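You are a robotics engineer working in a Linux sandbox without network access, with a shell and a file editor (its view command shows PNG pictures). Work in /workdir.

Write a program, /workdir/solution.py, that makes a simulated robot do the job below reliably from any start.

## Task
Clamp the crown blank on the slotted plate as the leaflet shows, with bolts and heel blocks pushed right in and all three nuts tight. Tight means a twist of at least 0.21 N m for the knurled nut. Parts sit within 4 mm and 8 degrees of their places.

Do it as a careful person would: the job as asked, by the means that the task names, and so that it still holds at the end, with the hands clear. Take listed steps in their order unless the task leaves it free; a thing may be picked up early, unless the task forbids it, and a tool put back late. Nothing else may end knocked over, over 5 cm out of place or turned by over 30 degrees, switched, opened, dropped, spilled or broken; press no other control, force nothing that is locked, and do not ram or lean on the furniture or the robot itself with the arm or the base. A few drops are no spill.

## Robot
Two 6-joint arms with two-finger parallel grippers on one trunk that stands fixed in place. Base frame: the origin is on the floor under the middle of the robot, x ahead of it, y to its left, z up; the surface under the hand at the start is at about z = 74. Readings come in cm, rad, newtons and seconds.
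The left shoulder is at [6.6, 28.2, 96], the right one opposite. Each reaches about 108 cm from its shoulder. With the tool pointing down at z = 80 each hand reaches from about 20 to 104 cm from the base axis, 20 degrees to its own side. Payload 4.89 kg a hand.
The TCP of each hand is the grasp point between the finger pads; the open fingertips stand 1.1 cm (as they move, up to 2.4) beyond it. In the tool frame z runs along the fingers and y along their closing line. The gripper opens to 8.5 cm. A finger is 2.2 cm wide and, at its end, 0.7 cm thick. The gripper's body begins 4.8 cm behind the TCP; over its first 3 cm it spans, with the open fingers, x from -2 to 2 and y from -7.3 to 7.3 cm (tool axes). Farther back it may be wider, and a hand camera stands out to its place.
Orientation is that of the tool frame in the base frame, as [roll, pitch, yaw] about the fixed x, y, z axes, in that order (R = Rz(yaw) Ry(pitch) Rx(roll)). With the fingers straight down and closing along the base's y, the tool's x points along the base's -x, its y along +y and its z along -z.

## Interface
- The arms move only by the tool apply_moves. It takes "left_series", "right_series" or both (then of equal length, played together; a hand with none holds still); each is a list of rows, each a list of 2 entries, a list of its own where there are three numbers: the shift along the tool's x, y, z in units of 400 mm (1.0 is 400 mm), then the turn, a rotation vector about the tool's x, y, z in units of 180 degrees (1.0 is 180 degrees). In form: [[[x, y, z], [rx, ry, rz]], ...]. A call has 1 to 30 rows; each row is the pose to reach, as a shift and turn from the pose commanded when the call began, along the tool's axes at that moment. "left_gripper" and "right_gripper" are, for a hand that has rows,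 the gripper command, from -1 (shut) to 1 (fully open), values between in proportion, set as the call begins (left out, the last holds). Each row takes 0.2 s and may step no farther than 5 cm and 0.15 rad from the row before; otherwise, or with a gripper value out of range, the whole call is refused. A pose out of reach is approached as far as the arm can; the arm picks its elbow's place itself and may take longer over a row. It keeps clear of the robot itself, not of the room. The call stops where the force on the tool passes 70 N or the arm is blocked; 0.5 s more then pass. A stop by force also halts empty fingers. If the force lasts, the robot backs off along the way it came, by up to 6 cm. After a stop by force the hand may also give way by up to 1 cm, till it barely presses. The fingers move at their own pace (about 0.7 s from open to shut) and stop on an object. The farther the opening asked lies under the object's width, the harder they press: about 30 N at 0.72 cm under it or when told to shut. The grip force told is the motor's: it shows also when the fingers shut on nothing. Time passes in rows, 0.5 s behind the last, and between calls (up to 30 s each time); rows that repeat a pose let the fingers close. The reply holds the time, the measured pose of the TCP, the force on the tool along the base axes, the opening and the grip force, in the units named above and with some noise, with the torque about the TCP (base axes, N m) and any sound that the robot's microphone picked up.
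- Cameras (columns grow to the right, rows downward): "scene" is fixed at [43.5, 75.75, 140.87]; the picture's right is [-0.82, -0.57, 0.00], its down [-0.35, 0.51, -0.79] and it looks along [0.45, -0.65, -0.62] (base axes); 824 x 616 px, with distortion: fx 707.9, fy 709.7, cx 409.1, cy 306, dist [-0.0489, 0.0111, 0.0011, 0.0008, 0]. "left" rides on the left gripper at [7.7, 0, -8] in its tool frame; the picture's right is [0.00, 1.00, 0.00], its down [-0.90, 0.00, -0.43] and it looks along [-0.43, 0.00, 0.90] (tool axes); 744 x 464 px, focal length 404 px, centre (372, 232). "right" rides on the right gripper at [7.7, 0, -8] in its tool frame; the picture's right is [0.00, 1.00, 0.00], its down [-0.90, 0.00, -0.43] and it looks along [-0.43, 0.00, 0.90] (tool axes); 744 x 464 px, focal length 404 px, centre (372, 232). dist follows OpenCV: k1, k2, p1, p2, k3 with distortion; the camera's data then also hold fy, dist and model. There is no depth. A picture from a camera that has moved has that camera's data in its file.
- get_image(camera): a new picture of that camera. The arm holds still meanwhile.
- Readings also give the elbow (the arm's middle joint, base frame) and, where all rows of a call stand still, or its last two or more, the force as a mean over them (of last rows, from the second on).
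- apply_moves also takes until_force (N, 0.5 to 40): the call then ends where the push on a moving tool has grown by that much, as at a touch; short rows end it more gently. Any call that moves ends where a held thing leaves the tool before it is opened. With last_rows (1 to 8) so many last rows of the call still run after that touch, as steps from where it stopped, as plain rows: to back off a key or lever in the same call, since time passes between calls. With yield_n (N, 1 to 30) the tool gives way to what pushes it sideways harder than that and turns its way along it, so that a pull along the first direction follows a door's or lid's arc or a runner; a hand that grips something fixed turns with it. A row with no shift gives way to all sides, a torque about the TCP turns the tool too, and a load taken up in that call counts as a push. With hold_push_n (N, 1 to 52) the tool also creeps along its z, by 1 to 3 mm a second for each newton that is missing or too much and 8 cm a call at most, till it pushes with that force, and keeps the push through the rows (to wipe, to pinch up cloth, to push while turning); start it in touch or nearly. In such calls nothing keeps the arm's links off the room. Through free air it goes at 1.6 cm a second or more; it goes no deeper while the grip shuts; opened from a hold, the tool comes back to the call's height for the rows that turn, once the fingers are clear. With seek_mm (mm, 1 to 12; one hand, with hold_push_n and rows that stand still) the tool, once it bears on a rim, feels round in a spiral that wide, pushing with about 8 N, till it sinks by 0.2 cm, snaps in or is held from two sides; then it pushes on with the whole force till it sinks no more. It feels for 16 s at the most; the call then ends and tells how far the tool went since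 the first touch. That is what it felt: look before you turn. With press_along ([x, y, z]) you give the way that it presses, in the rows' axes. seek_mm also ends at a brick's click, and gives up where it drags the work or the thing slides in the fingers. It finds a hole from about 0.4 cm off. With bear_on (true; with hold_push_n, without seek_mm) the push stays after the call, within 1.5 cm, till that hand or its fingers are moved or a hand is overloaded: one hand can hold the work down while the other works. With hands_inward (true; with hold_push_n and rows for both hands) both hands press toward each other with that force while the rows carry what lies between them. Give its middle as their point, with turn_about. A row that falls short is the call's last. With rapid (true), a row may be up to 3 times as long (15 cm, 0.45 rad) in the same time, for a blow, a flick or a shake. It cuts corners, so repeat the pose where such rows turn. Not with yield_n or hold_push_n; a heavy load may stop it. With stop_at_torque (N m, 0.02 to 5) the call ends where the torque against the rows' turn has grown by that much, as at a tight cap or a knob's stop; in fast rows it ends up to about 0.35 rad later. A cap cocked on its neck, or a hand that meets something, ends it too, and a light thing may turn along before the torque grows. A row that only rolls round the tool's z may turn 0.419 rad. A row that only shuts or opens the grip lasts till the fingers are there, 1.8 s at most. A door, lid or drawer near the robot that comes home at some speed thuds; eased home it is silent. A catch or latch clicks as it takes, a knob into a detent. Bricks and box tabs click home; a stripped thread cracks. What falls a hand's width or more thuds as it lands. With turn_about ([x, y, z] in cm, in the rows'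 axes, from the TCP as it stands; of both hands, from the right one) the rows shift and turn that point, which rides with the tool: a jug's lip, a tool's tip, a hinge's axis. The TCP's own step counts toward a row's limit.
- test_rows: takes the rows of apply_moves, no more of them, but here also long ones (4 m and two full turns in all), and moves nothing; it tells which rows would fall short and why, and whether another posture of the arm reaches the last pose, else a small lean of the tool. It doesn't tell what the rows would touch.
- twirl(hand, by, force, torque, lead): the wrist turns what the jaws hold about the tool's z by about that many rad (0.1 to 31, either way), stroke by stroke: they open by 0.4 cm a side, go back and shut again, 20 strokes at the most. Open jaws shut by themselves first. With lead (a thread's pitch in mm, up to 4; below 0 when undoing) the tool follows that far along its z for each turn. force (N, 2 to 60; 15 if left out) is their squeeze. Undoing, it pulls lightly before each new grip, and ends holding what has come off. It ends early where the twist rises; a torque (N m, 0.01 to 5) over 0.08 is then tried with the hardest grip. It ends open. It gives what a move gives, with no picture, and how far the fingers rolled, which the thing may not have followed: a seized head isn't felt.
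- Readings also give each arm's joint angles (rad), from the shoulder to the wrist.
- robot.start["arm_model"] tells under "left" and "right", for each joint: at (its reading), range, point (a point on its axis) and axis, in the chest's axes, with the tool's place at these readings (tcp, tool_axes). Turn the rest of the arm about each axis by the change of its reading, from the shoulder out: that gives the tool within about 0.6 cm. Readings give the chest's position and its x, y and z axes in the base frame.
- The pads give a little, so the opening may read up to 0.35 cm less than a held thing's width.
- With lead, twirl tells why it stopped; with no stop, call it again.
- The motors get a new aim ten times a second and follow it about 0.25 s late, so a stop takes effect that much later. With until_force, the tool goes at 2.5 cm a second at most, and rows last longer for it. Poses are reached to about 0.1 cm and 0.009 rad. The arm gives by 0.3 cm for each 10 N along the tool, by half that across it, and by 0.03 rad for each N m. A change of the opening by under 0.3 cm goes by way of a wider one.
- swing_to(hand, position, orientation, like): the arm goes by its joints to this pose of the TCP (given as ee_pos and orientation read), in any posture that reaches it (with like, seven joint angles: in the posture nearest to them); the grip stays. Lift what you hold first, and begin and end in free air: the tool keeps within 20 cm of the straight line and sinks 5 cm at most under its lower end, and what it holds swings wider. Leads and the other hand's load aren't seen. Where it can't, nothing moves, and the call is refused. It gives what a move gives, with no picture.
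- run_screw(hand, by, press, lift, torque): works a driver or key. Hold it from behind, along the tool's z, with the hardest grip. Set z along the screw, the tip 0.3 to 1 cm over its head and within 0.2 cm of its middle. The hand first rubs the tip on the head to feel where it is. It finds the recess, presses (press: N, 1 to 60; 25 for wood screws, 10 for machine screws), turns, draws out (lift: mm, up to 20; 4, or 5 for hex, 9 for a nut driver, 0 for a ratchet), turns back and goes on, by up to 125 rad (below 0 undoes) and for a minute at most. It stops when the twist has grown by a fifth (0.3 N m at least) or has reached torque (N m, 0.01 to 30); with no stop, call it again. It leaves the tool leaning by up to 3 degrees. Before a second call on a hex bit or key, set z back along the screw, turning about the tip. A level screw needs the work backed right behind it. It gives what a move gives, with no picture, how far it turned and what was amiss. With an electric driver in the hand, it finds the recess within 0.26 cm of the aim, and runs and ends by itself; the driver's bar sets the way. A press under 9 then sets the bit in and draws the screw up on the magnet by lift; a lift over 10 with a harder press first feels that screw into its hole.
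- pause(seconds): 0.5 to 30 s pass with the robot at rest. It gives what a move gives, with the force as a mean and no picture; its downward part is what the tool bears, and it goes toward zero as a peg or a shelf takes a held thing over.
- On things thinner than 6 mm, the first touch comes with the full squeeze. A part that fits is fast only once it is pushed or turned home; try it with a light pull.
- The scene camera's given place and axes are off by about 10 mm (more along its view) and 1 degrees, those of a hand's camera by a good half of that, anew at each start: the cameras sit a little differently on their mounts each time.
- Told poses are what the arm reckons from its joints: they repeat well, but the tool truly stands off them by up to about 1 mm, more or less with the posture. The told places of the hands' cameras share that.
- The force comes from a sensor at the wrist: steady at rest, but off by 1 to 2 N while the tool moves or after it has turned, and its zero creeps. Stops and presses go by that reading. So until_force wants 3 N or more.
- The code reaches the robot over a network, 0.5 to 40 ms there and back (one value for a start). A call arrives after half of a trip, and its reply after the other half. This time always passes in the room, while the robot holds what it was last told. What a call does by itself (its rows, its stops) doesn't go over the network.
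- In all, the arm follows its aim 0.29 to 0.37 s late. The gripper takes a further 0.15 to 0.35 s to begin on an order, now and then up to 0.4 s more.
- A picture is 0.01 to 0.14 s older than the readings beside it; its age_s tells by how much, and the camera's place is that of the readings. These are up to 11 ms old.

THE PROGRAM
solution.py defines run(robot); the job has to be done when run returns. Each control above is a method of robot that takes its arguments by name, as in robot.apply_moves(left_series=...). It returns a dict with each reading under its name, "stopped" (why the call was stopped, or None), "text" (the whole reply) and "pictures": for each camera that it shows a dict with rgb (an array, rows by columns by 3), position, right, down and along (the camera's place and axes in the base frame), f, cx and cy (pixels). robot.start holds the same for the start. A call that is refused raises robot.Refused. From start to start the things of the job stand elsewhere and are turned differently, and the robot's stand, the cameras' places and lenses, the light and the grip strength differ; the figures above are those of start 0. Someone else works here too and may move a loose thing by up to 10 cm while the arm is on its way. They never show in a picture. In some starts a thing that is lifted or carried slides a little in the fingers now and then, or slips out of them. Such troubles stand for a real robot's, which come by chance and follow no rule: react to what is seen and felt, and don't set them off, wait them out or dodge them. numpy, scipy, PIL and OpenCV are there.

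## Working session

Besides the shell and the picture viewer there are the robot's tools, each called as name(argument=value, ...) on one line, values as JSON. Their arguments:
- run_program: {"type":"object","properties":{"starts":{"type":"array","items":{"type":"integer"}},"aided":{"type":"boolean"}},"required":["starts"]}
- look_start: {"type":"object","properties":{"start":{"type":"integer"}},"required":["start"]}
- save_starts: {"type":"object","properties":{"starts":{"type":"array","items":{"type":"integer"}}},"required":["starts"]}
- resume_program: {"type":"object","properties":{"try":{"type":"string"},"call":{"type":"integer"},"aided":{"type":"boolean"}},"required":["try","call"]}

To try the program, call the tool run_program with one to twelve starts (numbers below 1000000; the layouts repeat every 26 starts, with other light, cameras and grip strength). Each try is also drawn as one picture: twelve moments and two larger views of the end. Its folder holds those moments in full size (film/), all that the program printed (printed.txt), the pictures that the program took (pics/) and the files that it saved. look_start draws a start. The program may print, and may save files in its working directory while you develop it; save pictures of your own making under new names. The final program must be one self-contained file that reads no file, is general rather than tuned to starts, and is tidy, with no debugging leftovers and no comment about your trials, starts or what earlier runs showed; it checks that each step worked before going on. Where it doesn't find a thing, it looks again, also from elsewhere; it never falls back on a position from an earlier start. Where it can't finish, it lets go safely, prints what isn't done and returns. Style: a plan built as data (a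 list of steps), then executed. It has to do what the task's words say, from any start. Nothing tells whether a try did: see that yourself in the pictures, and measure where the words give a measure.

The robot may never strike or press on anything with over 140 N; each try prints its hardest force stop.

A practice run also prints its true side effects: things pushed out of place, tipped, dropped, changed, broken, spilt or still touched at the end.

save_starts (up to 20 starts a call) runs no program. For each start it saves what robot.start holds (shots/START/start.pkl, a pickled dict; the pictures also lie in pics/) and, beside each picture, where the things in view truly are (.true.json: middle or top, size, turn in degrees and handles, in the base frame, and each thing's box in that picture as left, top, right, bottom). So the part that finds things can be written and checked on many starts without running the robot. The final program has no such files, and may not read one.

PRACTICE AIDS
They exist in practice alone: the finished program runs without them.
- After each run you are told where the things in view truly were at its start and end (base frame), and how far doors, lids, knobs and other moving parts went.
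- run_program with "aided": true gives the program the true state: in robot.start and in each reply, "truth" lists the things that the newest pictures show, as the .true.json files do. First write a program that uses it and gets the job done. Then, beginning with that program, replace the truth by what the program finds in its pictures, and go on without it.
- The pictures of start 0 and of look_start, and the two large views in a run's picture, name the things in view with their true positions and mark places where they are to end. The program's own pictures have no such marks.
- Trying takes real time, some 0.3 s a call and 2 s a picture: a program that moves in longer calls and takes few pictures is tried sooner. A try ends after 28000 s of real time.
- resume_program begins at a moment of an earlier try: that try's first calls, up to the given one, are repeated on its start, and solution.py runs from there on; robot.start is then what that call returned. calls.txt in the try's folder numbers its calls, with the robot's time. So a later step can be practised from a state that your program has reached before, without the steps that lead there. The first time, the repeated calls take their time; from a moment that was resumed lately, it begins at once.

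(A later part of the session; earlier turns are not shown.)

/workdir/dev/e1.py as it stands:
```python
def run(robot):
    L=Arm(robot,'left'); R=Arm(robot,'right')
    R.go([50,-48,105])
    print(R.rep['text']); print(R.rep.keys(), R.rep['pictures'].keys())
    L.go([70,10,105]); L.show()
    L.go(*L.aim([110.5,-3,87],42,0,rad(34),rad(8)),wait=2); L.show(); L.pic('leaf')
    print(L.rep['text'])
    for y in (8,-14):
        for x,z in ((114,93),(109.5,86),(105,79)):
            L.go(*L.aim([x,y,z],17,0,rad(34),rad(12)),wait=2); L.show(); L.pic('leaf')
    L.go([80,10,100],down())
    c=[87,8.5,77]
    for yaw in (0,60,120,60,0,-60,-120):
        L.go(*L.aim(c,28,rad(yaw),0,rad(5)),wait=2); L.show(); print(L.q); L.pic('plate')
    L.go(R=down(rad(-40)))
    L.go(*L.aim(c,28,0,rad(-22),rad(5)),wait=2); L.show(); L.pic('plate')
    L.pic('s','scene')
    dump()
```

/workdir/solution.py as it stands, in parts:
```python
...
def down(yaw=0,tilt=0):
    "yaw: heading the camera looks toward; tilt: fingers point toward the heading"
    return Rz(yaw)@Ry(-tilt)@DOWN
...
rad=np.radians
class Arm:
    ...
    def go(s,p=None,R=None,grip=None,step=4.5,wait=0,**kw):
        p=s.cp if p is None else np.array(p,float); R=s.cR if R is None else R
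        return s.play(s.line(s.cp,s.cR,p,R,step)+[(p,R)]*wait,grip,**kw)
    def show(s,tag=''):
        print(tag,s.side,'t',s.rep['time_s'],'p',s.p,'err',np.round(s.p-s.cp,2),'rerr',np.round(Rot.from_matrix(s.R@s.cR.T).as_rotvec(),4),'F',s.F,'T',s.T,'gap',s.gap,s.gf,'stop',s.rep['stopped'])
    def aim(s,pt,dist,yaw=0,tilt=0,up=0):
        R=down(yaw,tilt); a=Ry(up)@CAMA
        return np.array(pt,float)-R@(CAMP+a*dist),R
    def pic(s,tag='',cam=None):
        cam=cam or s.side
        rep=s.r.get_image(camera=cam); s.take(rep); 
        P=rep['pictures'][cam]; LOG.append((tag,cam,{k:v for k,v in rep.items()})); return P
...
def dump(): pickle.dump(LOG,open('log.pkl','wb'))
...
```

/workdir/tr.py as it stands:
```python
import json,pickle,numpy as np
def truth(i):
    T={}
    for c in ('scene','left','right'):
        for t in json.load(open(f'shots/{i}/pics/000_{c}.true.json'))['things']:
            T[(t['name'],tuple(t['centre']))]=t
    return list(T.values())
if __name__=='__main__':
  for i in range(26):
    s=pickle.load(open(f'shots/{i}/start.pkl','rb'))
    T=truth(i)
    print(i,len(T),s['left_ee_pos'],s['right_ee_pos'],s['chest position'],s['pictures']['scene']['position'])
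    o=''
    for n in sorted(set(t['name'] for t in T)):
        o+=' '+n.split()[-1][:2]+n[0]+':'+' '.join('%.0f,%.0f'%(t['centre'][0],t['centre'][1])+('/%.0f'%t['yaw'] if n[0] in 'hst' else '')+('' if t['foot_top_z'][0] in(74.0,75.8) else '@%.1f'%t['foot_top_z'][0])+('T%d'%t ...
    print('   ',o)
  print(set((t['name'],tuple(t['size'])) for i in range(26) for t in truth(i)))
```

run_program(starts=[0], aided=true)

```text
start 0: the program crashed; ended at 6 s after 4 calls; force stops 0; side effects: none; picture: runs/004_start0/film.png
truly, at the start (base frame, cm): crown blank middle [79.1, -5.6, 75.9], turned 169.0 degrees; rest button middle [67.2, -10.2, 75.1], turned 113.0 degrees; tee bolt middle [93.6, 27.5, 77.9], turned -13.0 degrees; heel block middle [72.8, 16.9, 76.2], turned 15.0 degrees; strap clamp middle [72.0, 29.0, 74.7], turned 92.0 degrees; clamp washer middle [93.3, -9.1, 76.0], turned -81.0 degrees; rest button middle [67.1, 0.2, 75.1], turned -38.0 degrees; tee bolt middle [87.6, 39.4, 77.9], turned 4.0 degrees; heel block middle [85.5, 27.9, 76.2], turned 13.0 degrees; strap clamp middle [78.6, 39.7, 74.7], turned -149.0 degrees; clamp washer middle [94.1, -14.2, 76.0], turned -81.0 degrees; rest button middle [79.2, 2.2, 76.3], turned -18.0 degrees; tee bolt middle [105.1, 39.8, 77.9], turned -19.0 degrees; heel block middle [86.6, 34.9, 76.2], turned -5.0 degrees; strap clamp middle [70.6, 38.6, 74.7], turned 15.0 degrees; clamp washer middle [95.0, -19.3, 76.0], turned -81.0 degrees
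truly, at the end (base frame, cm): crown blank middle [79.1, -5.6, 75.9], turned 169.0 degrees; rest button middle [67.2, -10.2, 75.1], turned 113.0 degrees; tee bolt middle [93.6, 27.5, 77.9], turned -13.0 degrees; heel block middle [72.8, 16.9, 76.2], turned 15.0 degrees; strap clamp middle [72.0, 29.0, 74.7], turned 92.0 degrees; clamp washer middle [93.3, -9.1, 76.0], turned -81.0 degrees; rest button middle [67.1, 0.2, 75.1], turned -38.0 degrees; tee bolt middle [87.6, 39.4, 77.9], turned 4.0 degrees; heel block middle [85.5, 27.9, 76.2], turned 13.0 degrees; strap clamp middle [78.6, 39.7, 74.7], turned -149.0 degrees; clamp washer middle [94.1, -14.2, 76.0], turned -81.0 degrees; rest button middle [79.2, 2.2, 76.3], turned -18.0 degrees; tee bolt middle [105.1, 39.8, 77.9], turned -19.0 degrees; heel block middle [86.6, 34.9, 76.2], turned -5.0 degrees; strap clamp middle [70.6, 38.6, 74.7], turned 15.0 degrees; clamp washer middle [95.0, -19.3, 76.0], turned -81.0 degrees
time_s: 2.1
left_ee_pos: [58.79, 30.86, 107.14]
left_orientation: [3.14, 0.0, -3.14]
left_ft_force: [0.6, -0.2, 0.2]
left_wrist_torque: [0.02, 0.08, 0.0]
left_finger_gap: 8.53
left_finger_force: 0.1
left_joint angles: [-0.042, 0.087, 0.0, 1.663, 1.751, 1.573, -0.042]
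left_elbow: [9.69, 41.51, 138.3]
right_ee_pos: [49.97, -48.01, 105.01]
right_orientation: [3.138, 0.004, -3.14]
right_ft_force: [1.1, -0.2, 0.7]
right_wrist_torque: [0.01, 0.18, -0.01]
right_finger_gap: 8.53
right_finger_force: 0.1
right_joint angles: [-0.445, -0.141, 0.0, 1.941, 1.801, 1.567, -0.447]
right_elbow: [0.9, -38.81, 138.09]
right joints allow a turn about the tool's z of: [3.491, -2.618]
chest position: [0.01, -0.0, 96.01]
chest axes: [[1.0, -0.0001, 0.0], [0.0001, 1.0, 0.0001], [0.0, -0.0001, 1.0]]
dict_keys(['stopped', 'text', 'time_s', 'left_ee_pos', 'left_orientation', 'left_ft_force', 'left_wrist_torque', 'left_finger_gap', 'left_finger_force', 'left_joint angles', 'left_elbow', 'right_ee_pos', 'right_orientation', 'right_ft_force', 'right_wrist_torque', 'right_finger_gap', 'right_finger_force', 'right_joint angles', 'right_elbow', "right joints allow a turn about the tool's z of", 'chest position', 'chest axes', 'truth', 'pictures']) dict_keys([])
 left t 4.0 p [ 69.99   9.93 104.96] err [-0.01 -0.07 -0.04] rerr [ 0.002  0.002 -0.   ] F [ 0.2  0.4 -0.1] T [-0.07  0.04  0.01] gap 8.53 0.0 stop None
 left t 6.2 p [ 88.45  -3.02 110.83] err [-0.04 -0.02  0.01] rerr [ 0.0005  0.0004 -0.0033] F [-0.8  0.2  0.3] T [-0.06 -0.08  0.03] gap 8.53 0.0 stop None
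Traceback (most recent call last):
  File "solution.py", line 58, in run
    L.go(*L.aim([110.5,-3,87],42,0,rad(34),rad(8)),wait=2); L.show(); L.pic('leaf')
                                                                      ~~~~~^^^^^^^^
  File "solution.py", line 49, in pic
    rep=s.r.get_image(camera=cam); s.take(rep);
                                   ~~~~~~^^^^^
  File "solution.py", line 20, in take
    s.p=np.array(rep[k+'_ee_pos'],float); s.R=Rot.from_euler('xyz',rep[k+'_orientation']).as_matrix()
                 ~~~^^^^^^^^^^^^^
KeyError: 'left_ee_pos'
```

```bash
cd /workdir; sed -i 's/rep=s.r.get_image(camera=cam); s.take(rep); /rep=s.r.get_image(camera=cam); rep["last"]={k:v for k,v in s.rep.items() if k!="pictures"}/' dev/base0.py; sed -i "s/print(R.rep\['text'\]); print(R.rep.keys(), R.rep\['pictures'\].keys())//; s/print(L.rep\['text'\])/print(LOG[-1][2].keys(),LOG[-1][2]['text'])/" dev/e1.py; cat dev/base0.py dev/e1.py > solution.py
```

```text
(no output)
```

run_program(starts=[0], aided=true)

```text
start 0: the program ran to its end; ended at 40 s after 35 calls; force stops 0; side effects: none; picture: runs/005_start0/film.png
truly, at the start (base frame, cm): crown blank middle [79.1, -5.6, 75.9], turned 169.0 degrees; rest button middle [67.2, -10.2, 75.1], turned 113.0 degrees; tee bolt middle [93.6, 27.5, 77.9], turned -13.0 degrees; heel block middle [72.8, 16.9, 76.2], turned 15.0 degrees; strap clamp middle [72.0, 29.0, 74.7], turned 92.0 degrees; clamp washer middle [93.3, -9.1, 76.0], turned -81.0 degrees; rest button middle [67.1, 0.2, 75.1], turned -38.0 degrees; tee bolt middle [87.6, 39.4, 77.9], turned 4.0 degrees; heel block middle [85.5, 27.9, 76.2], turned 13.0 degrees; strap clamp middle [78.6, 39.7, 74.7], turned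 -149.0 degrees; clamp washer middle [94.1, -14.2, 76.0], turned -81.0 degrees; rest button middle [79.2, 2.2, 76.3], turned -18.0 degrees; tee bolt middle [105.1, 39.8, 77.9], turned -19.0 degrees; heel block middle [86.6, 34.9, 76.2], turned -5.0 degrees; strap clamp middle [70.6, 38.6, 74.7], turned 15.0 degrees; clamp washer middle [95.0, -19.3, 76.0], turned -81.0 degrees
truly, at the end (base frame, cm): crown blank middle [79.1, -5.6, 75.9], turned 169.0 degrees; rest button middle [67.2, -10.2, 75.1], turned 113.0 degrees; tee bolt middle [93.6, 27.5, 77.9], turned -13.0 degrees; heel block middle [72.8, 16.9, 76.2], turned 15.0 degrees; strap clamp middle [72.0, 29.0, 74.7], turned 92.0 degrees; clamp washer middle [93.3, -9.1, 76.0], turned -81.0 degrees; rest button middle [67.1, 0.2, 75.1], turned -38.0 degrees; tee bolt middle [87.6, 39.4, 77.9], turned 4.0 degrees; heel block middle [85.5, 27.9, 76.2], turned 13.0 degrees; strap clamp middle [78.6, 39.7, 74.7], turned -149.0 degrees; clamp washer middle [94.1, -14.2, 76.0], turned -81.0 degrees; rest button middle [79.2, 2.2, 76.3], turned -18.0 degrees; tee bolt middle [105.1, 39.8, 77.9], turned -19.0 degrees; heel block middle [86.6, 34.9, 76.2], turned -5.0 degrees; strap clamp middle [70.6, 38.6, 74.7], turned 15.0 degrees; clamp washer middle [95.0, -19.3, 76.0], turned -81.0 degrees
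   0.41 108.19] err [-16.71  -7.59   6.03] rerr [-0.0038 -0.0056 -0.0042] F [-0.6  0.1  0.3] T [-0.03 -0.06  0.04] gap 8.53 0.2 stop None
 left t 9.4 p [ 91.14   0.39 101.19] err [-16.68  -7.61   6.03] rerr [-0.0046 -0.0066 -0.0047] F [-1.   0.   0.5] T [-0.02 -0.11  0.05] gap 8.53 0.1 stop None
 left t 10.8 p [86.61  0.39 94.11] err [-16.71  -7.61   5.95] rerr [-0.0046 -0.0066 -0.0047] F [-0.7 -0.3  0.6] T [ 0.01 -0.07  0.09] gap 8.53 0.1 stop None
 left t 12.6 p [ 91.05 -10.72 101.17] err [-21.27   3.28  -0.99] rerr [-0.0013 -0.0016 -0.0025] F [-1.1  0.1  0.4] T [-0.05 -0.11  0.03] gap 8.53 0.0 stop None
 left t 14.2 p [ 86.66 -10.79  94.26] err [-21.16   3.21  -0.9 ] rerr [-0.0013 -0.0046 -0.0025] F [-0.9 -0.6  0.4] T [ 0.04 -0.09  0.1 ] gap 8.53 0.0 stop None
 left t 15.7 p [ 82.14 -10.81  87.24] err [-21.18   3.19  -0.92] rerr [-0.0013 -0.0046 -0.0025] F [-0.6  0.1  0.5] T [-0.05 -0.05  0.05] gap 8.53 0.0 stop None
 left t 19.4 p [63.72 11.79 94.1 ] err [-21.17   3.29  -1.13] rerr [-0.0036 -0.007  -0.0036] F [0.1 0.1 0.3] T [-0.03  0.01  0.  ] gap 8.53 0.0 stop None
[0.274 0.435 0.    1.566 2.007 1.569 0.271]
 left t 22.1 p [64.8   9.98 94.1 ] err [-21.15   3.3   -1.13] rerr [ 0.0017 -0.0051 -0.0006] F [ 0.2 -0.2  1.2] T [0.02 0.01 0.01] gap 8.53 0.1 stop None
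[0.298 0.476 0.    1.499 1.981 1.573 1.346]
 left t 24.8 p [66.87  9.99 94.12] err [-21.18   3.31  -1.11] rerr [ 0.0001 -0.0041 -0.0038] F [ 0.1 -1.5  1.8] T [ 0.18 -0.04  0.02] gap 8.53 0.1 stop None
[0.288 0.517 0.    1.436 1.958 1.571 2.379]
 left t 27.5 p [64.77  9.96 94.13] err [-21.18   3.28  -1.1 ] rerr [-0.0035 -0.0021 -0.0006] F [ 0.4 -1.   0.9] T [0.15 0.04 0.  ] gap 8.53 0.1 stop None
[0.297 0.476 0.    1.501 1.981 1.567 1.344]
 left t 30.2 p [63.75 11.74 94.12] err [-21.14   3.24  -1.11] rerr [-0.0076 -0.004   0.0016] F [ 0.8 -0.6  0.1] T [0.1  0.08 0.01] gap 8.53 0.0 stop None
[0.272 0.436 0.    1.562 2.004 1.564 0.274]
 left t 32.8 p [64.78 13.64 94.11] err [-21.17   3.32  -1.12] rerr [-0.0075 -0.005  -0.0004] F [ 0.8  0.7 -0.5] T [-0.1   0.12  0.  ] gap 8.53 0.1 stop None
[ 0.241  0.438  0.     1.56   2.005  1.564 -0.808]
 left t 35.5 p [66.91 13.61 94.13] err [-21.14   3.29  -1.1 ] rerr [-0.0035 -0.0021 -0.0052] F [ 0.6  1.9 -1.8] T [-0.26  0.11 -0.03] gap 8.53 0.0 stop None
[ 0.234  0.482  0.     1.491  1.976  1.569 -1.866]
 left t 40.5 p [70.71 11.85 93.58] err [-21.17   3.35  -1.11] rerr [-0.0024 -0.007  -0.0036] F [ 1.4  0.3 -0.2] T [-0.02  0.19 -0.02] gap 8.53 0.0 stop None
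```

```bash
cd /workdir; ls runs/005_start0 runs/005_start0/pics; head -c 1500 runs/005_start0/printed.txt; head -c 1200 runs/005_start0/calls.txt; python3 -c "
import cv2,numpy as np,glob
f=sorted(glob.glob('runs/005_start0/pics/*left.png'))
ims=[cv2.imread(x)[::-1,::-1] for x in f[1:9]]
cv2.imwrite('v/a.png',np.vstack([np.hstack(ims[k*2:k*2+2]) for k in range(4)]))
"
```

```text
runs/005_start0:
calls.txt
film
film.png
log.pkl
pics
printed.txt
solution.py

runs/005_start0/pics:
000_left.json
000_left.png
000_right.json
000_right.png
000_scene.json
000_scene.png
005_left.json
005_left.png
007_left.json
007_left.png
009_left.json
009_left.png
011_left.json
011_left.png
014_left.json
014_left.png
016_left.json
016_left.png
018_left.json
018_left.png
022_left.json
022_left.png
024_left.json
024_left.png
027_left.json
027_left.png
029_left.json
029_left.png
032_left.json
032_left.png
034_left.json
034_left.png
037_left.json
037_left.png
040_left.json
040_left.png
041_scene.json
041_scene.png
 left t 4.0 p [ 69.96   9.94 104.98] err [-0.04 -0.06 -0.02] rerr [0.002 0.    0.   ] F [0.2 0.5 0. ] T [-0.1   0.04  0.02] gap 8.53 0.0 stop None
 left t 6.2 p [ 88.46  -2.95 110.83] err [-0.03  0.05  0.01] rerr [-0.0038  0.0034  0.003 ] F [-1.  -0.1  0.2] T [-0.02 -0.11  0.06] gap 8.53 0.0 stop None
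dict_keys(['stopped', 'text', 'taken', 'truth', 'pictures', 'last']) taken
 left t 7.7 p [ 95.61   0.41 108.19] err [-16.71  -7.59   6.03] rerr [-0.0038 -0.0056 -0.0042] F [-0.6  0.1  0.3] T [-0.03 -0.06  0.04] gap 8.53 0.2 stop None
 left t 9.4 p [ 91.14   0.39 101.19] err [-16.68  -7.61   6.03] rerr [-0.0046 -0.0066 -0.0047] F [-1.   0.   0.5] T [-0.02 -0.11  0.05] gap 8.53 0.1 stop None
 left t 10.8 p [86.61  0.39 94.11] err [-16.71  -7.61   5.95] rerr [-0.0046 -0.0066 -0.0047] F [-0.7 -0.3  0.6] T [ 0.01 -0.07  0.09] gap 8.53 0.1 stop None
 left t 12.6 p [ 91.05 -10.72 101.17] err [-21.27   3.28  -0.99] rerr [-0.0013 -0.0016 -0.0025] F [-1.1  0.1  0.4] T [-0.05 -0.11  0.03] gap 8.53 0.0 stop None
 left t 14.2 p [ 86.66 -10.79  94.26] err [-21.16   3.21  -0.9 ] rerr [-0.0013 -0.0046 -0.0025] F [-0.9 -0.6  0.4] T [ 0.04 -0.09  0.1 ] gap 8.53 0.0 stop None
 left t 15.7 p [ 82.14 -10.81  87.24] err [-21.18   3.19  -0.92] rerr [-0.0013 -0.0046 -0.0025] F [-0.6  0.1  0.5] T [-0.05 -0.05  0.05] gap 8.53 0.0 stop None
 left t 19.4 p [63.72 11.79 94.1 ] err [-21.17   3.29  -1.13] rerr [-0.0036 -0.007  -0.0036] F [0.1 0.1 0.3] T [-0.03  0.01  0.  ] gap 8.53 0.0 stop None
[0.274 0.435 1 2.1 s apply_moves
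2 4.0 s apply_moves
3 6.2 s apply_moves
4 6.2 s get_image
5 7.7 s apply_moves
6 7.7 s get_image
7 9.4 s apply_moves
8 9.4 s get_image
9 10.8 s apply_moves
10 10.8 s get_image
11 12.6 s apply_moves
12 12.6 s get_image
13 14.2 s apply_moves
14 14.2 s get_image
15 15.7 s apply_moves
16 15.7 s get_image
17 18.0 s apply_moves
18 19.4 s apply_moves
19 19.4 s get_image
20 22.1 s apply_moves
21 22.1 s get_image
22 24.8 s apply_moves
23 24.8 s get_image
24 27.5 s apply_moves
25 27.5 s get_image
26 30.2 s apply_moves
27 30.2 s get_image
28 32.8 s apply_moves
29 32.8 s get_image
30 35.5 s apply_moves
31 35.5 s get_image
32 38.2 s apply_moves
33 40.5 s apply_moves
34 40.5 s get_image
35 40.5 s get_image
```

View /workdir/v/a.png

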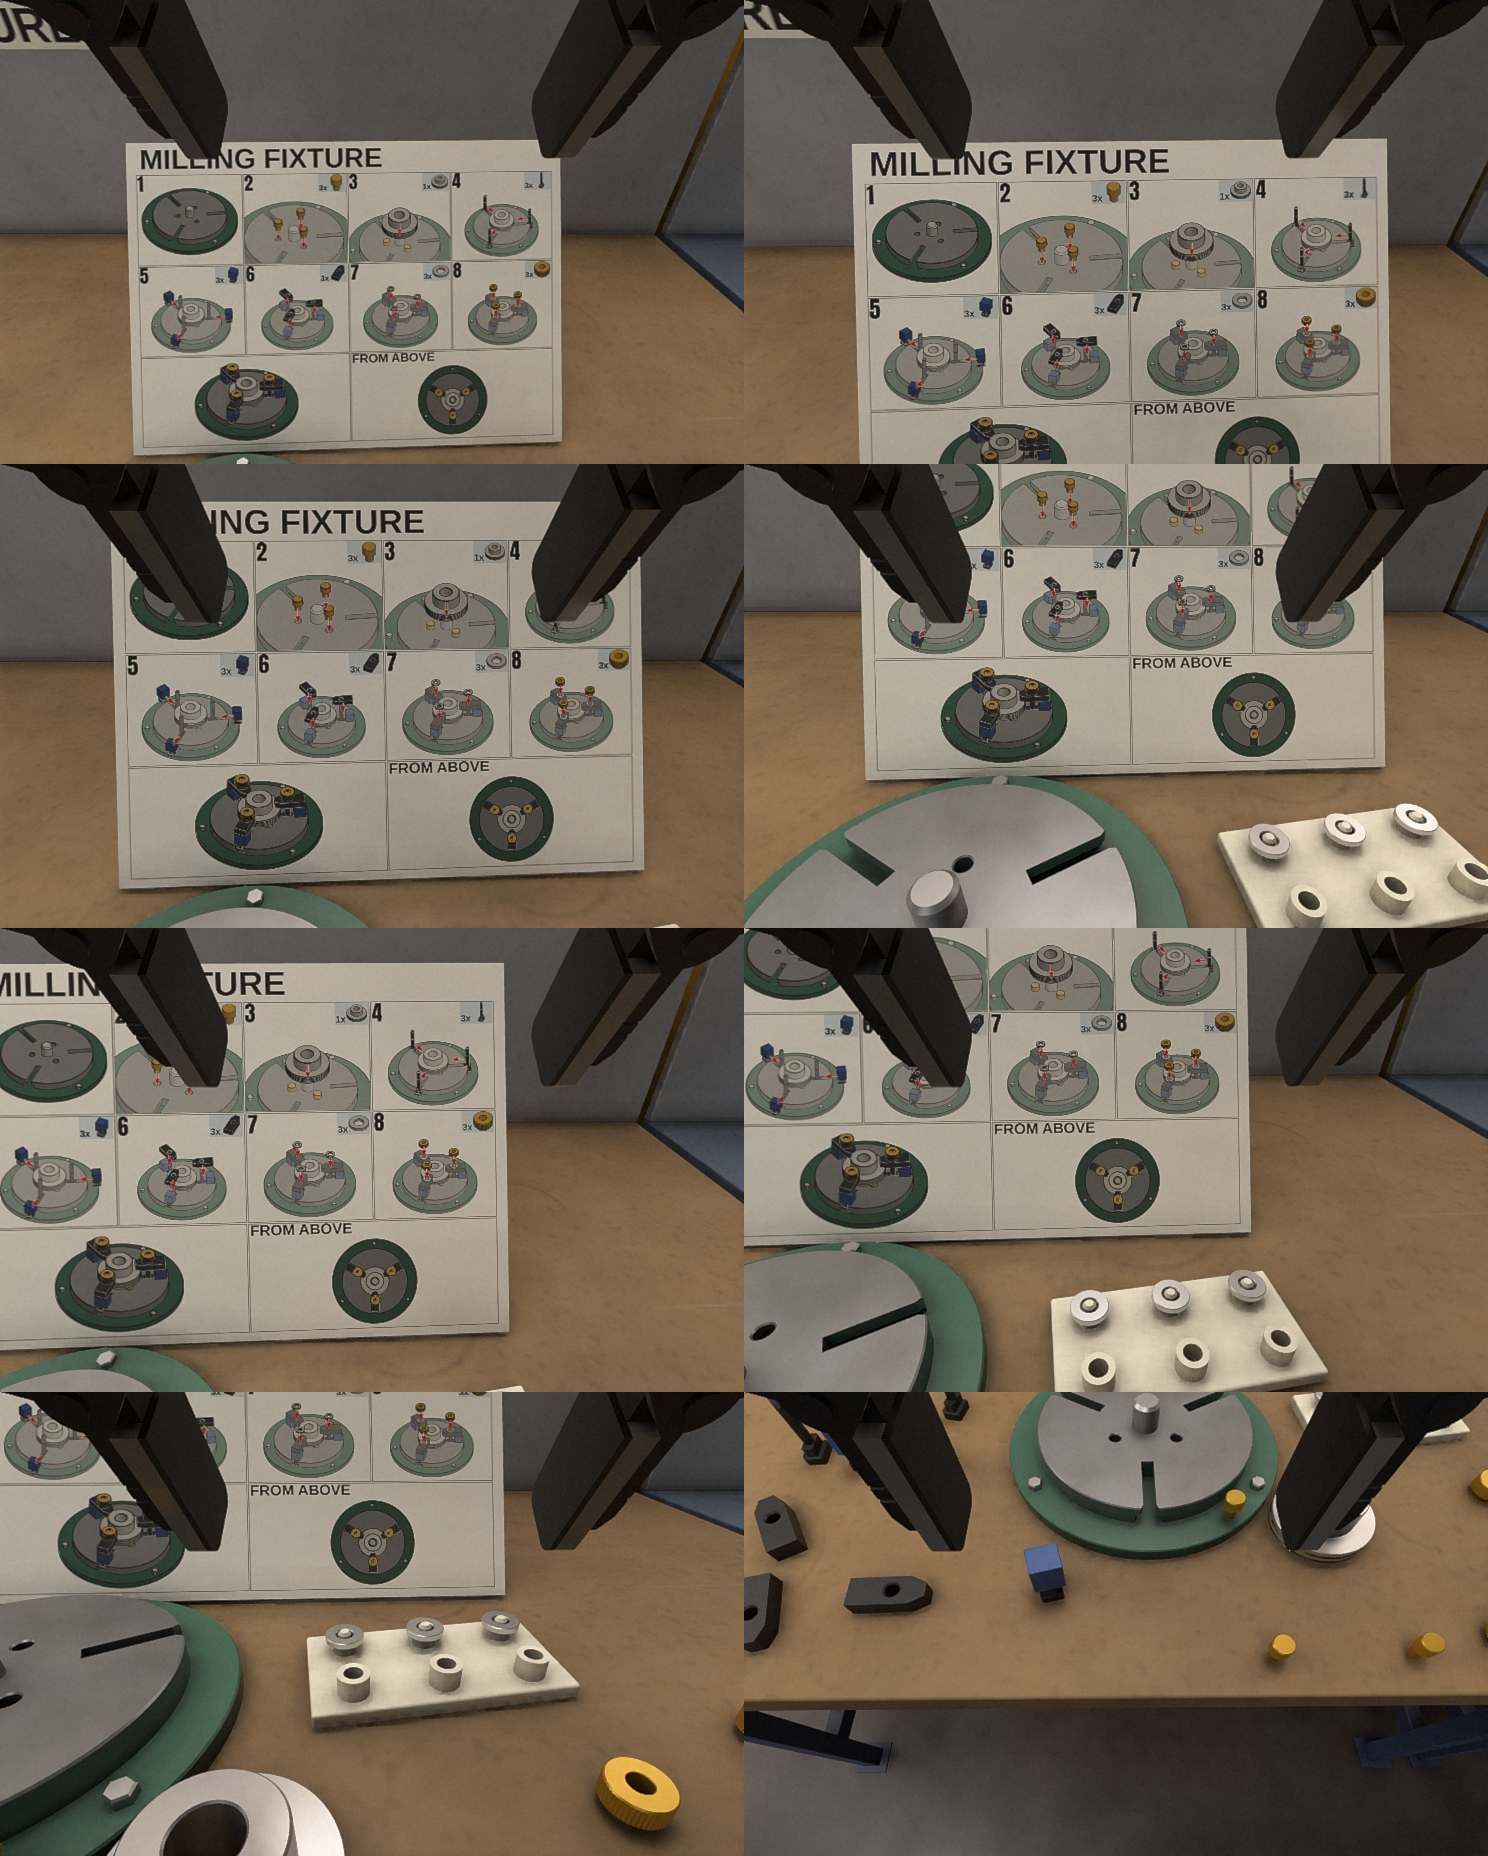

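save_starts(starts=[26,52,39,65,27,1001,260013,520000])

```text
shots/26: start.pkl, pics/000_scene.true.json, pics/000_right.true.json, pics/000_left.true.json
shots/52: start.pkl, pics/000_scene.true.json, pics/000_right.true.json, pics/000_left.true.json
shots/39: start.pkl, pics/000_scene.true.json, pics/000_right.true.json, pics/000_left.true.json
shots/65: start.pkl, pics/000_scene.true.json, pics/000_right.true.json, pics/000_left.true.json
shots/27: start.pkl, pics/000_scene.true.json, pics/000_right.true.json, pics/000_left.true.json
shots/1001: start.pkl, pics/000_scene.true.json, pics/000_right.true.json, pics/000_left.true.json
shots/260013: start.pkl, pics/000_scene.true.json, pics/000_right.true.json, pics/000_left.true.json
shots/520000: start.pkl, pics/000_scene.true.json, pics/000_right.true.json, pics/000_left.true.json
```

```bash
cd /workdir; python3 -c "
from tr import *
for i in (0,26,52,520000,13,39,65,1001,260013,1,27):
    s=pickle.load(open(f'shots/{i}/start.pkl','rb'))
    T=truth(i)
    print(i,s['left_ee_pos'],s['pictures']['scene']['position'],s['pictures']['left']['f'],s['pictures']['left']['cx'],s['pictures']['left']['position']-s['left_ee_pos'],[(t['centre'],t['tilt']) for t in T if t['name'] in('rest button','crown blank')])
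"
```

```text
0 [58.79, 30.87, 107.13] [ 43.5   75.75 140.87] 404.5 372.0 [-7.79 -0.06  8.12] [([79.1, -5.6, 75.9], 0), ([67.2, -10.2, 75.1], 0), ([67.1, 0.2, 75.1], 0), ([79.2, 2.2, 76.3], 0)]
26 [52.2, 33.16, 100.51] [ 32.87 -54.8  177.28] 404.5 372.0 [-7.63 -0.06  8.08] [([79.1, -5.6, 75.9], 0), ([67.2, -10.2, 75.1], 0), ([67.1, 0.2, 75.1], 0), ([79.2, 2.2, 76.3], 0)]
52 [56.57, 31.0, 104.6] [ 50.04 -50.68 160.95] 404.5 372.0 [-7.67 -0.14  8.14] [([79.1, -5.6, 75.9], 0), ([67.2, -10.2, 75.1], 0), ([67.1, 0.2, 75.1], 0), ([79.2, 2.2, 76.3], 0)]
520000 [52.89, 31.8, 99.95] [ 49.66  65.97 155.93] 404.5 372.0 [-7.61 -0.04  8.1 ] [([79.1, -5.6, 75.9], 0), ([67.2, -10.2, 75.1], 0), ([67.1, 0.2, 75.1], 0), ([79.2, 2.2, 76.3], 0)]
13 [62.84, 33.11, 106.87] [ 46.96 -42.74 164.76] 404.5 372.0 [-7.64  0.09  8.11] [([78.1, -17.7, 75.9], 0), ([83.7, -36.0, 74.7], 75), ([98.7, 1.4, 75.1], 0), ([67.6, -18.7, 75.1], 0)]
39 [59.59, 29.94, 108.31] [ 45.92 -69.65 136.7 ] 404.5 372.0 [-7.67  0.08  8.11] [([78.1, -17.7, 75.9], 0), ([83.7, -36.0, 74.7], 75), ([98.7, 1.4, 75.1], 0), ([67.6, -18.7, 75.1], 0)]
65 [65.84, 29.95, 107.59] [ 69.12  79.81 138.2 ] 404.5 372.0 [-7.65  0.1   8.15] [([78.1, -17.7, 75.9], 0), ([83.7, -36.0, 74.7], 75), ([98.7, 1.4, 75.1], 0), ([67.6, -18.7, 75.1], 0)]
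1001 [67.94, 36.92, 100.83] [ 53.33 -57.44 155.63] 404.5 372.0 [-7.62  0.06  8.07] [([78.1, -17.7, 75.9], 0), ([83.7, -36.0, 74.7], 75), ([98.7, 1.4, 75.1], 0), ([67.6, -18.7, 75.1], 0)]
260013 [64.23, 25.01, 99.68] [ 69.05  68.37 153.3 ] 404.5 372.0 [-7.69  0.1   8.08] [([78.1, -17.7, 75.9], 0), ([83.7, -36.0, 74.7], 75), ([98.7, 1.4, 75.1], 0), ([67.6, -18.7, 75.1], 0)]
1 [52.65, 30.37, 102.42] [ 56.5   73.35 146.01] 404.5 372.0 [-7.78  0.06  8.09] [([77.0, -15.7, 75.9], 0), ([94.8, -26.7, 75.1], 0), ([99.3, -26.3, 75.1], 0), ([67.1, -34.1, 75.1], 0)]
27 [63.52, 35.22, 105.33] [ 55.25   3.66 180.26] 404.5 372.0 [-7.57 -0.05  8.11] [([77.0, -15.7, 75.9], 0), ([94.8, -26.7, 75.1], 0), ([99.3, -26.3, 75.1], 0), ([67.1, -34.1, 75.1], 0)]
```

```bash
cd /workdir; cat > dev/kin0.py <<'E'
class Kin:
    def __init__(s,m,chest=(0,0,96.)):
        s.idx=[0,1,3,4,5,6]
        s.q0=np.array(m['at'])[s.idx]; s.lim=np.array(m['range'])[s.idx]
        s.pt=np.array(m['point'])[s.idx]+chest; s.ax=np.array(m['axis'])[s.idx]; s.ax/=np.linalg.norm(s.ax,axis=1)[:,None]
        s.p0=np.array(m['tcp'])+chest; s.R0=Rot.from_matrix(np.array(m['tool_axes']).T).as_matrix()
    def fk(s,q):
        Rs=Rot.from_rotvec(s.ax*(q-s.q0)[:,None]).as_matrix()
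        R=np.eye(3); t=np.zeros(3); P=[];A=[]
        for i in range(6):
            P.append(R@s.pt[i]+t); A.append(R@s.ax[i])
            t=t+R@(s.pt[i]-Rs[i]@s.pt[i]); R=R@Rs[i]
        return R@s.p0+t,R@s.R0,np.array(P),np.array(A)
    def ik(s,p,R,q=None):
        q=(s.q0 if q is None else q).copy()
        for it in range(80):
            pp,RR,P,A=s.fk(q)
            e=np.r_[p-pp,30*Rot.from_matrix(R@RR.T).as_rotvec()]
            if np.linalg.norm(e)<.01: return q
            J=np.r_[np.cross(A,pp-P).T,30*A.T]
            d=np.linalg.solve(J.T@J+np.eye(6)*.5,J.T@e); q+=d*min(1,.3/abs(d).max()); q[2]=max(q[2],.035)
        return None
E
cat dev/base0.py dev/kin0.py > dev/lib0.py; cat > t1.py <<'E'
import sys; sys.path.insert(0,'dev')
from lib0 import *
from tr import truth
s=pickle.load(open('shots/0/start.pkl','rb'))
for side in ('left','right'):
    K=Kin(s['arm_model'][side]); p,R,P,A=K.fk(np.array([0,np.pi/2,0,np.pi/2,np.pi/2,0])); print(p.round(2),R.round(3),P.round(2),A.round(3),sep='\n')
for i in range(26):
    s=pickle.load(open(f'shots/{i}/start.pkl','rb')); c=s['pictures']['scene']
    X,Y=np.meshgrid(np.arange(55,115,.2),np.arange(-50,50,.2),indexing='ij')
    D=np.stack([X,Y,X*0+75.2],-1)-c['position']; z=D@c['along']; x=D@c['right']/z;y=D@c['down']/z
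    r2=x*x+y*y;k=1+c['dist'][0]*r2+c['dist'][1]*r2*r2
    im=cv2.remap(c['rgb'],(x*k*c['f']+c['cx']).astype('f4'),(y*k*c['fy']+c['cy']).astype('f4'),1).astype(float)
    g=((im[...,1]>im[...,0]*1.2+3)&(im[...,1]>im[...,2])).astype('f4')
    r=np.hypot(*np.mgrid[-75:76,-75:76])*.2
    ker=((r<13.3)&(r>11)).astype('f4')-((r>13.8)&(r<15))
    sc=cv2.filter2D(g,-1,ker); a=np.unravel_index(sc.argmax(),sc.shape); C=np.array([X[a],Y[a]])
    dl=lambda p:np.hypot(p[0]-6,p[1]-42); dr=lambda p:np.hypot(p[0]-6,p[1]+42)
    print(i,c['model'],C.round(1),'L %.1f R %.1f'%(dl(C),dr(C)),[(t['name'].split()[1],round(min(dl(t['centre']),dr(t['centre'])))) for t in truth(i) if min(dl(t['centre']),dr(t['centre']))>91.5])
E
python3 t1.py
```

```text
[97.69 28.6  71.78]
[[-1.  0. -0.]
 [ 0.  1. -0.]
 [ 0. -0. -1.]]
[[ 6.   42.   96.  ]
 [ 6.   28.2  96.  ]
 [48.5  41.3  96.  ]
 [87.7  41.3  96.  ]
 [87.7  28.6  96.  ]
 [97.7  28.6  85.99]]
[[ 0.  0. -1.]
 [ 0.  1.  0.]
 [ 0.  1.  0.]
 [-0. -1.  0.]
 [ 1. -0. -0.]
 [ 0.  0.  1.]]
[ 97.7  -28.6   71.79]
[[-1. -0. -0.]
 [-0.  1. -0.]
 [ 0. -0. -1.]]
[[  6.   -42.    96.  ]
 [  6.   -28.2   96.  ]
 [ 48.5  -41.3   96.  ]
 [ 87.71 -41.29  95.99]
 [ 87.71 -28.6   95.99]
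 [ 97.7  -28.6   85.99]]
[[ 0.  0.  1.]
 [-0.  1.  0.]
 [-0.  1. -0.]
 [ 0. -1.  0.]
 [-1. -0.  0.]
 [-0. -0. -1.]]
0 radial [88.2  7.8] L 89.0 R 96.1 [('washer', 93), ('washer', 92), ('bolt', 99), ('washer', 92)]
1 radial [85.2  2.8] L 88.4 R 91.0 [('bolt', 95), ('washer', 93), ('button', 95), ('washer', 93), ('washer', 92)]
2 radial [83.8  1.2] L 87.8 R 89.0 [('button', 95)]
3 radial [83.  6.] L 85.0 R 90.7 [('button', 93), ('bolt', 92), ('button', 96)]
4 radial [ 81. -11.] L 91.8 R 81.2 [('bolt', 97), ('washer', 98), ('washer', 96), ('washer', 94)]
5 radial [82.4 -0.8] L 87.6 R 86.8 [('bolt', 93), ('button', 94)]
6 radial [84.8 -0.2] L 89.4 R 89.2 [('button', 92), ('bolt', 94), ('button', 94)]
7 radial [83.   2.8] L 86.4 R 89.1 [('bolt', 93), ('block', 93), ('button', 94)]
8 radial [82.8 -1.2] L 88.1 R 87.0 [('button', 95)]
9 radial [82.6  8.8] L 83.5 R 91.9 [('washer', 92), ('button', 96), ('button', 98)]
10 radial [82.8 -6. ] L 90.6 R 84.8 [('bolt', 94), ('button', 94), ('bolt', 94)]
11 radial [82.2 -4. ] L 89.0 R 85.1 [('bolt', 92)]
12 radial [84.2  7. ] L 85.7 R 92.3 []
13 radial [84.  0.] L 88.6 R 88.6 [('button', 101), ('bolt', 94)]
14 radial [81.6  5.6] L 83.9 R 89.3 [('bolt', 93), ('washer', 98), ('washer', 94), ('button', 93)]
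15 radial [83.2  1.6] L 87.1 R 88.7 [('button', 94), ('washer', 95), ('washer', 93)]
16 radial [83.6  0.4] L 88.0 R 88.4 [('washer', 96), ('button', 97), ('washer', 95), ('washer', 94)]
17 radial [ 85.2 -13.4] L 96.7 R 84.2 [('bolt', 96), ('button', 92), ('bolt', 98), ('bolt', 93)]
18 radial [82.6 -4. ] L 89.4 R 85.5 [('button', 99), ('bolt', 95)]
19 radial [81.2  8. ] L 82.5 R 90.3 [('washer', 99), ('washer', 95), ('washer', 92)]
20 radial [83.8 10. ] L 84.1 R 93.6 [('washer', 96), ('bolt', 93), ('washer', 94), ('washer', 93)]
21 radial [84.2 -1.2] L 89.3 R 88.2 [('button', 93), ('washer', 93), ('button', 96), ('bolt', 92)]
22 radial [81.8  1.8] L 85.8 R 87.5 []
23 radial [88.4 -5.8] L 95.3 R 90.0 [('button', 93), ('bolt', 98), ('washer', 92)]
24 radial [84.2 -0.4] L 89.0 R 88.6 [('button', 97), ('bolt', 93)]
25 radial [84.8  1.4] L 88.6 R 90.0 [('bolt', 94), ('washer', 92), ('bolt', 93), ('button', 98)]
```

```bash
cd /workdir; cat > dev/e2.py <<'E'
def run(robot):
    import sys; sys.stdout=open('out.txt','w')
    L=Arm(robot,'left'); R=Arm(robot,'right')
    for A in (L,R): A.K=Kin(robot.start['arm_model'][A.side])
    def view(A,pt,d,yaw,tilt,up,tag):
        while d<60:
            p,Rm=A.aim(pt,d,rad(yaw),rad(tilt),rad(up)); q=A.K.ik(p,Rm)
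            if q is not None and q[2]>.25: break
            d+=1
        A.go(p,Rm,wait=2); A.show(tag+str(d)); A.pic(tag)
    R.go([50,-48,105])
    L.go([70,10,105])
    view(L,[109,2,86],15,-10,34,5,'leaf')
    view(L,[109,12,86],15,-10,34,5,'leaf')
    view(L,[105,7.5,79],17,-10,30,5,'leaf')
    L.go([80,10,100],down())
    c=[87,8.5,77]
    for yaw in (0,60,120,150,60,0,-60,-120,-150):
        view(L,c,28,yaw,0,5,'plate')
    L.go([80,10,100],down(rad(-40)))
    view(L,[76,8.5,76],17,0,35,-3,'slot')
    L.go([80,10,100],down())
    view(L,[85.5,28,76],17,0,0,0,'heel')
    L.go([70,18,95],down())
    view(L,[72.8,16.9,76],15,15,45,-3,'heel')
    view(L,[72.8,16.9,76],15,-30,40,-3,'heel')
    L.go([70,18,95],down())
    view(L,[67.1,.2,75],15,0,40,0,'button')
    L.go([70,18,95],down())
    view(L,[72,29,75],15,0,-15,0,'strap')
    view(L,[72,29,75],15,0,35,0,'strap')
    L.go([80,40,95],down())
    view(L,[87.6,39.4,78],17,-86,45,-3,'bolt')
    view(L,[87.6,39.4,78],17,-50,45,-3,'bolt')
    L.go([80,40,95],down())
    L.go([50,48,105]); 
    for g in (8.5,6,4,2.4,1.2,0):
        L.go(grip=g,wait=5); L.show('g'); L.pic('grip')
    R.go([70,-20,105])
    view(R,[114,-19,93],15,10,34,5,'leaf')
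    view(R,[110,-14,86],15,10,34,5,'leaf')
    view(R,[106,-14,79],15,10,30,5,'leaf')
    R.go([75,-20,95],down())
    view(R,[94.1,-14.2,76],16,10,40,3,'washer')
    view(R,[94.1,-14.2,76],16,10,10,3,'washer')
    R.go([75,-20,95],down())
    view(R,[79.1,-5.6,76],20,30,45,3,'blank')
    view(R,[79.1,-5.6,76],20,30,0,3,'blank')
    view(R,[82,-21.3,75],17,0,0,3,'nut')
    view(R,[82,-21.3,75],15,20,40,3,'nut')
    dump()
E
cat dev/lib0.py dev/e2.py > solution.py
cat > mont.py <<'E'
import cv2,numpy as np,pickle,sys
def mont(ims,cols,out='v/a.png'):
    h=max(i.shape[0] for i in ims); w=max(i.shape[1] for i in ims)
    ims=[cv2.copyMakeBorder(i,0,h-i.shape[0],0,w-i.shape[1],cv2.BORDER_CONSTANT) for i in ims]
    while len(ims)%cols: ims.append(ims[0]*0)
    cv2.imwrite(out,np.vstack([np.hstack(ims[k:k+cols]) for k in range(0,len(ims),cols)])[...,::-1])
def gam(i,g=.7): return (255*(i/255.)**g).astype('u1')
E
```

```text
(no output)
```

run_program(starts=[0], aided=true)

```text
start 0: the program ran to its end; ended at 108 s after 86 calls; force stops 2, the hardest at 97 N; side effects: none; picture: runs/007_start0/film.png
truly, at the start (base frame, cm): crown blank middle [79.1, -5.6, 75.9], turned 169.0 degrees; rest button middle [67.2, -10.2, 75.1], turned 113.0 degrees; tee bolt middle [93.6, 27.5, 77.9], turned -13.0 degrees; heel block middle [72.8, 16.9, 76.2], turned 15.0 degrees; strap clamp middle [72.0, 29.0, 74.7], turned 92.0 degrees; clamp washer middle [93.3, -9.1, 76.0], turned -81.0 degrees; rest button middle [67.1, 0.2, 75.1], turned -38.0 degrees; tee bolt middle [87.6, 39.4, 77.9], turned 4.0 degrees; heel block middle [85.5, 27.9, 76.2], turned 13.0 degrees; strap clamp middle [78.6, 39.7, 74.7], turned -149.0 degrees; clamp washer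 middle [94.1, -14.2, 76.0], turned -81.0 degrees; rest button middle [79.2, 2.2, 76.3], turned -18.0 degrees; tee bolt middle [105.1, 39.8, 77.9], turned -19.0 degrees; heel block middle [86.6, 34.9, 76.2], turned -5.0 degrees; strap clamp middle [70.6, 38.6, 74.7], turned 15.0 degrees; clamp washer middle [95.0, -19.3, 76.0], turned -81.0 degrees
truly, at the end (base frame, cm): crown blank middle [80.3, -6.2, 75.9], turned 169.0 degrees; tee bolt middle [93.6, 27.5, 77.9], turned -13.0 degrees; heel block middle [72.8, 16.9, 76.2], turned 15.0 degrees; strap clamp middle [72.0, 29.0, 74.7], turned 92.0 degrees; clamp washer middle [93.3, -9.1, 76.0], turned -81.0 degrees; tee bolt middle [87.6, 39.4, 77.9], turned 4.0 degrees; heel block middle [85.5, 27.9, 76.2], turned 13.0 degrees; strap clamp middle [78.6, 39.7, 74.7], turned -149.0 degrees; clamp washer middle [94.1, -14.2, 76.0], turned -81.0 degrees; rest button middle [79.2, 2.2, 76.3], turned -18.0 degrees; tee bolt middle [105.1, 39.8, 77.9], turned -19.0 degrees; heel block middle [86.6, 34.9, 76.2], turned -5.0 degrees; strap clamp middle [70.6, 38.6, 74.7], turned 15.0 degrees; clamp washer middle [95.0, -19.3, 76.0], turned -81.0 degrees; knurled nut middle [82.6, -21.6, 74.8], turned -58.0 degrees; knurled nut middle [86.4, -30.7, 74.8], turned -15.0 degrees
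```

```bash
cd /workdir; grep -v "stop None" runs/007_start0/out.txt | cut -c1-400; grep '^g ' runs/007_start0/out.txt | sed 's/.*gap//'; python3 -c "
from mont import *
L=pickle.load(open('runs/007_start0/log.pkl','rb'))
print([(i,l[0]) for i,l in enumerate(L)])
print([t for t in L[-1][2]['truth'] if 'nut' in t['name']])
ims=[l[2]['pictures'][l[1]]['rgb'][::-1,::-1] for l in L if l[0]=='leaf']
mont(ims,2)
ims=[gam(l[2]['pictures'][l[1]]['rgb'][::-1,::-1])[40:420,160:580] for l in L if l[0] in('slot','heel','button','strap','bolt','washer','blank','nut')]
mont(ims,4,'v/b.png')
"
```

```text
plate28 left t 21.9 p [89.88 13.76 79.84] err [0. 0. 0.] rerr [0. 0. 0.] F [-2.   1.5  3.8] T [-0.18  0.1  -0.13] gap 8.57 0.4 stop stopped in row 11 (left hand): the force on the tool passed its limit at 97 N (the readings are from after the stop); the commanded pose is now the measured one
 8.53 0.3 stop None
 6.05 0.1 stop None
 4.05 0.2 stop None
 2.45 0.1 stop None
 1.22 0.1 stop None
 0.0 21.6 stop None
[(0, 'leaf'), (1, 'leaf'), (2, 'leaf'), (3, 'plate'), (4, 'plate'), (5, 'plate'), (6, 'plate'), (7, 'plate'), (8, 'plate'), (9, 'plate'), (10, 'plate'), (11, 'plate'), (12, 'slot'), (13, 'heel'), (14, 'heel'), (15, 'heel'), (16, 'button'), (17, 'strap'), (18, 'strap'), (19, 'bolt'), (20, 'bolt'), (21, 'grip'), (22, 'grip'), (23, 'grip'), (24, 'grip'), (25, 'grip'), (26, 'grip'), (27, 'leaf'), (28, 'leaf'), (29, 'leaf'), (30, 'washer'), (31, 'washer'), (32, 'blank'), (33, 'blank'), (34, 'nut'), (35, 'nut')]
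[]
```

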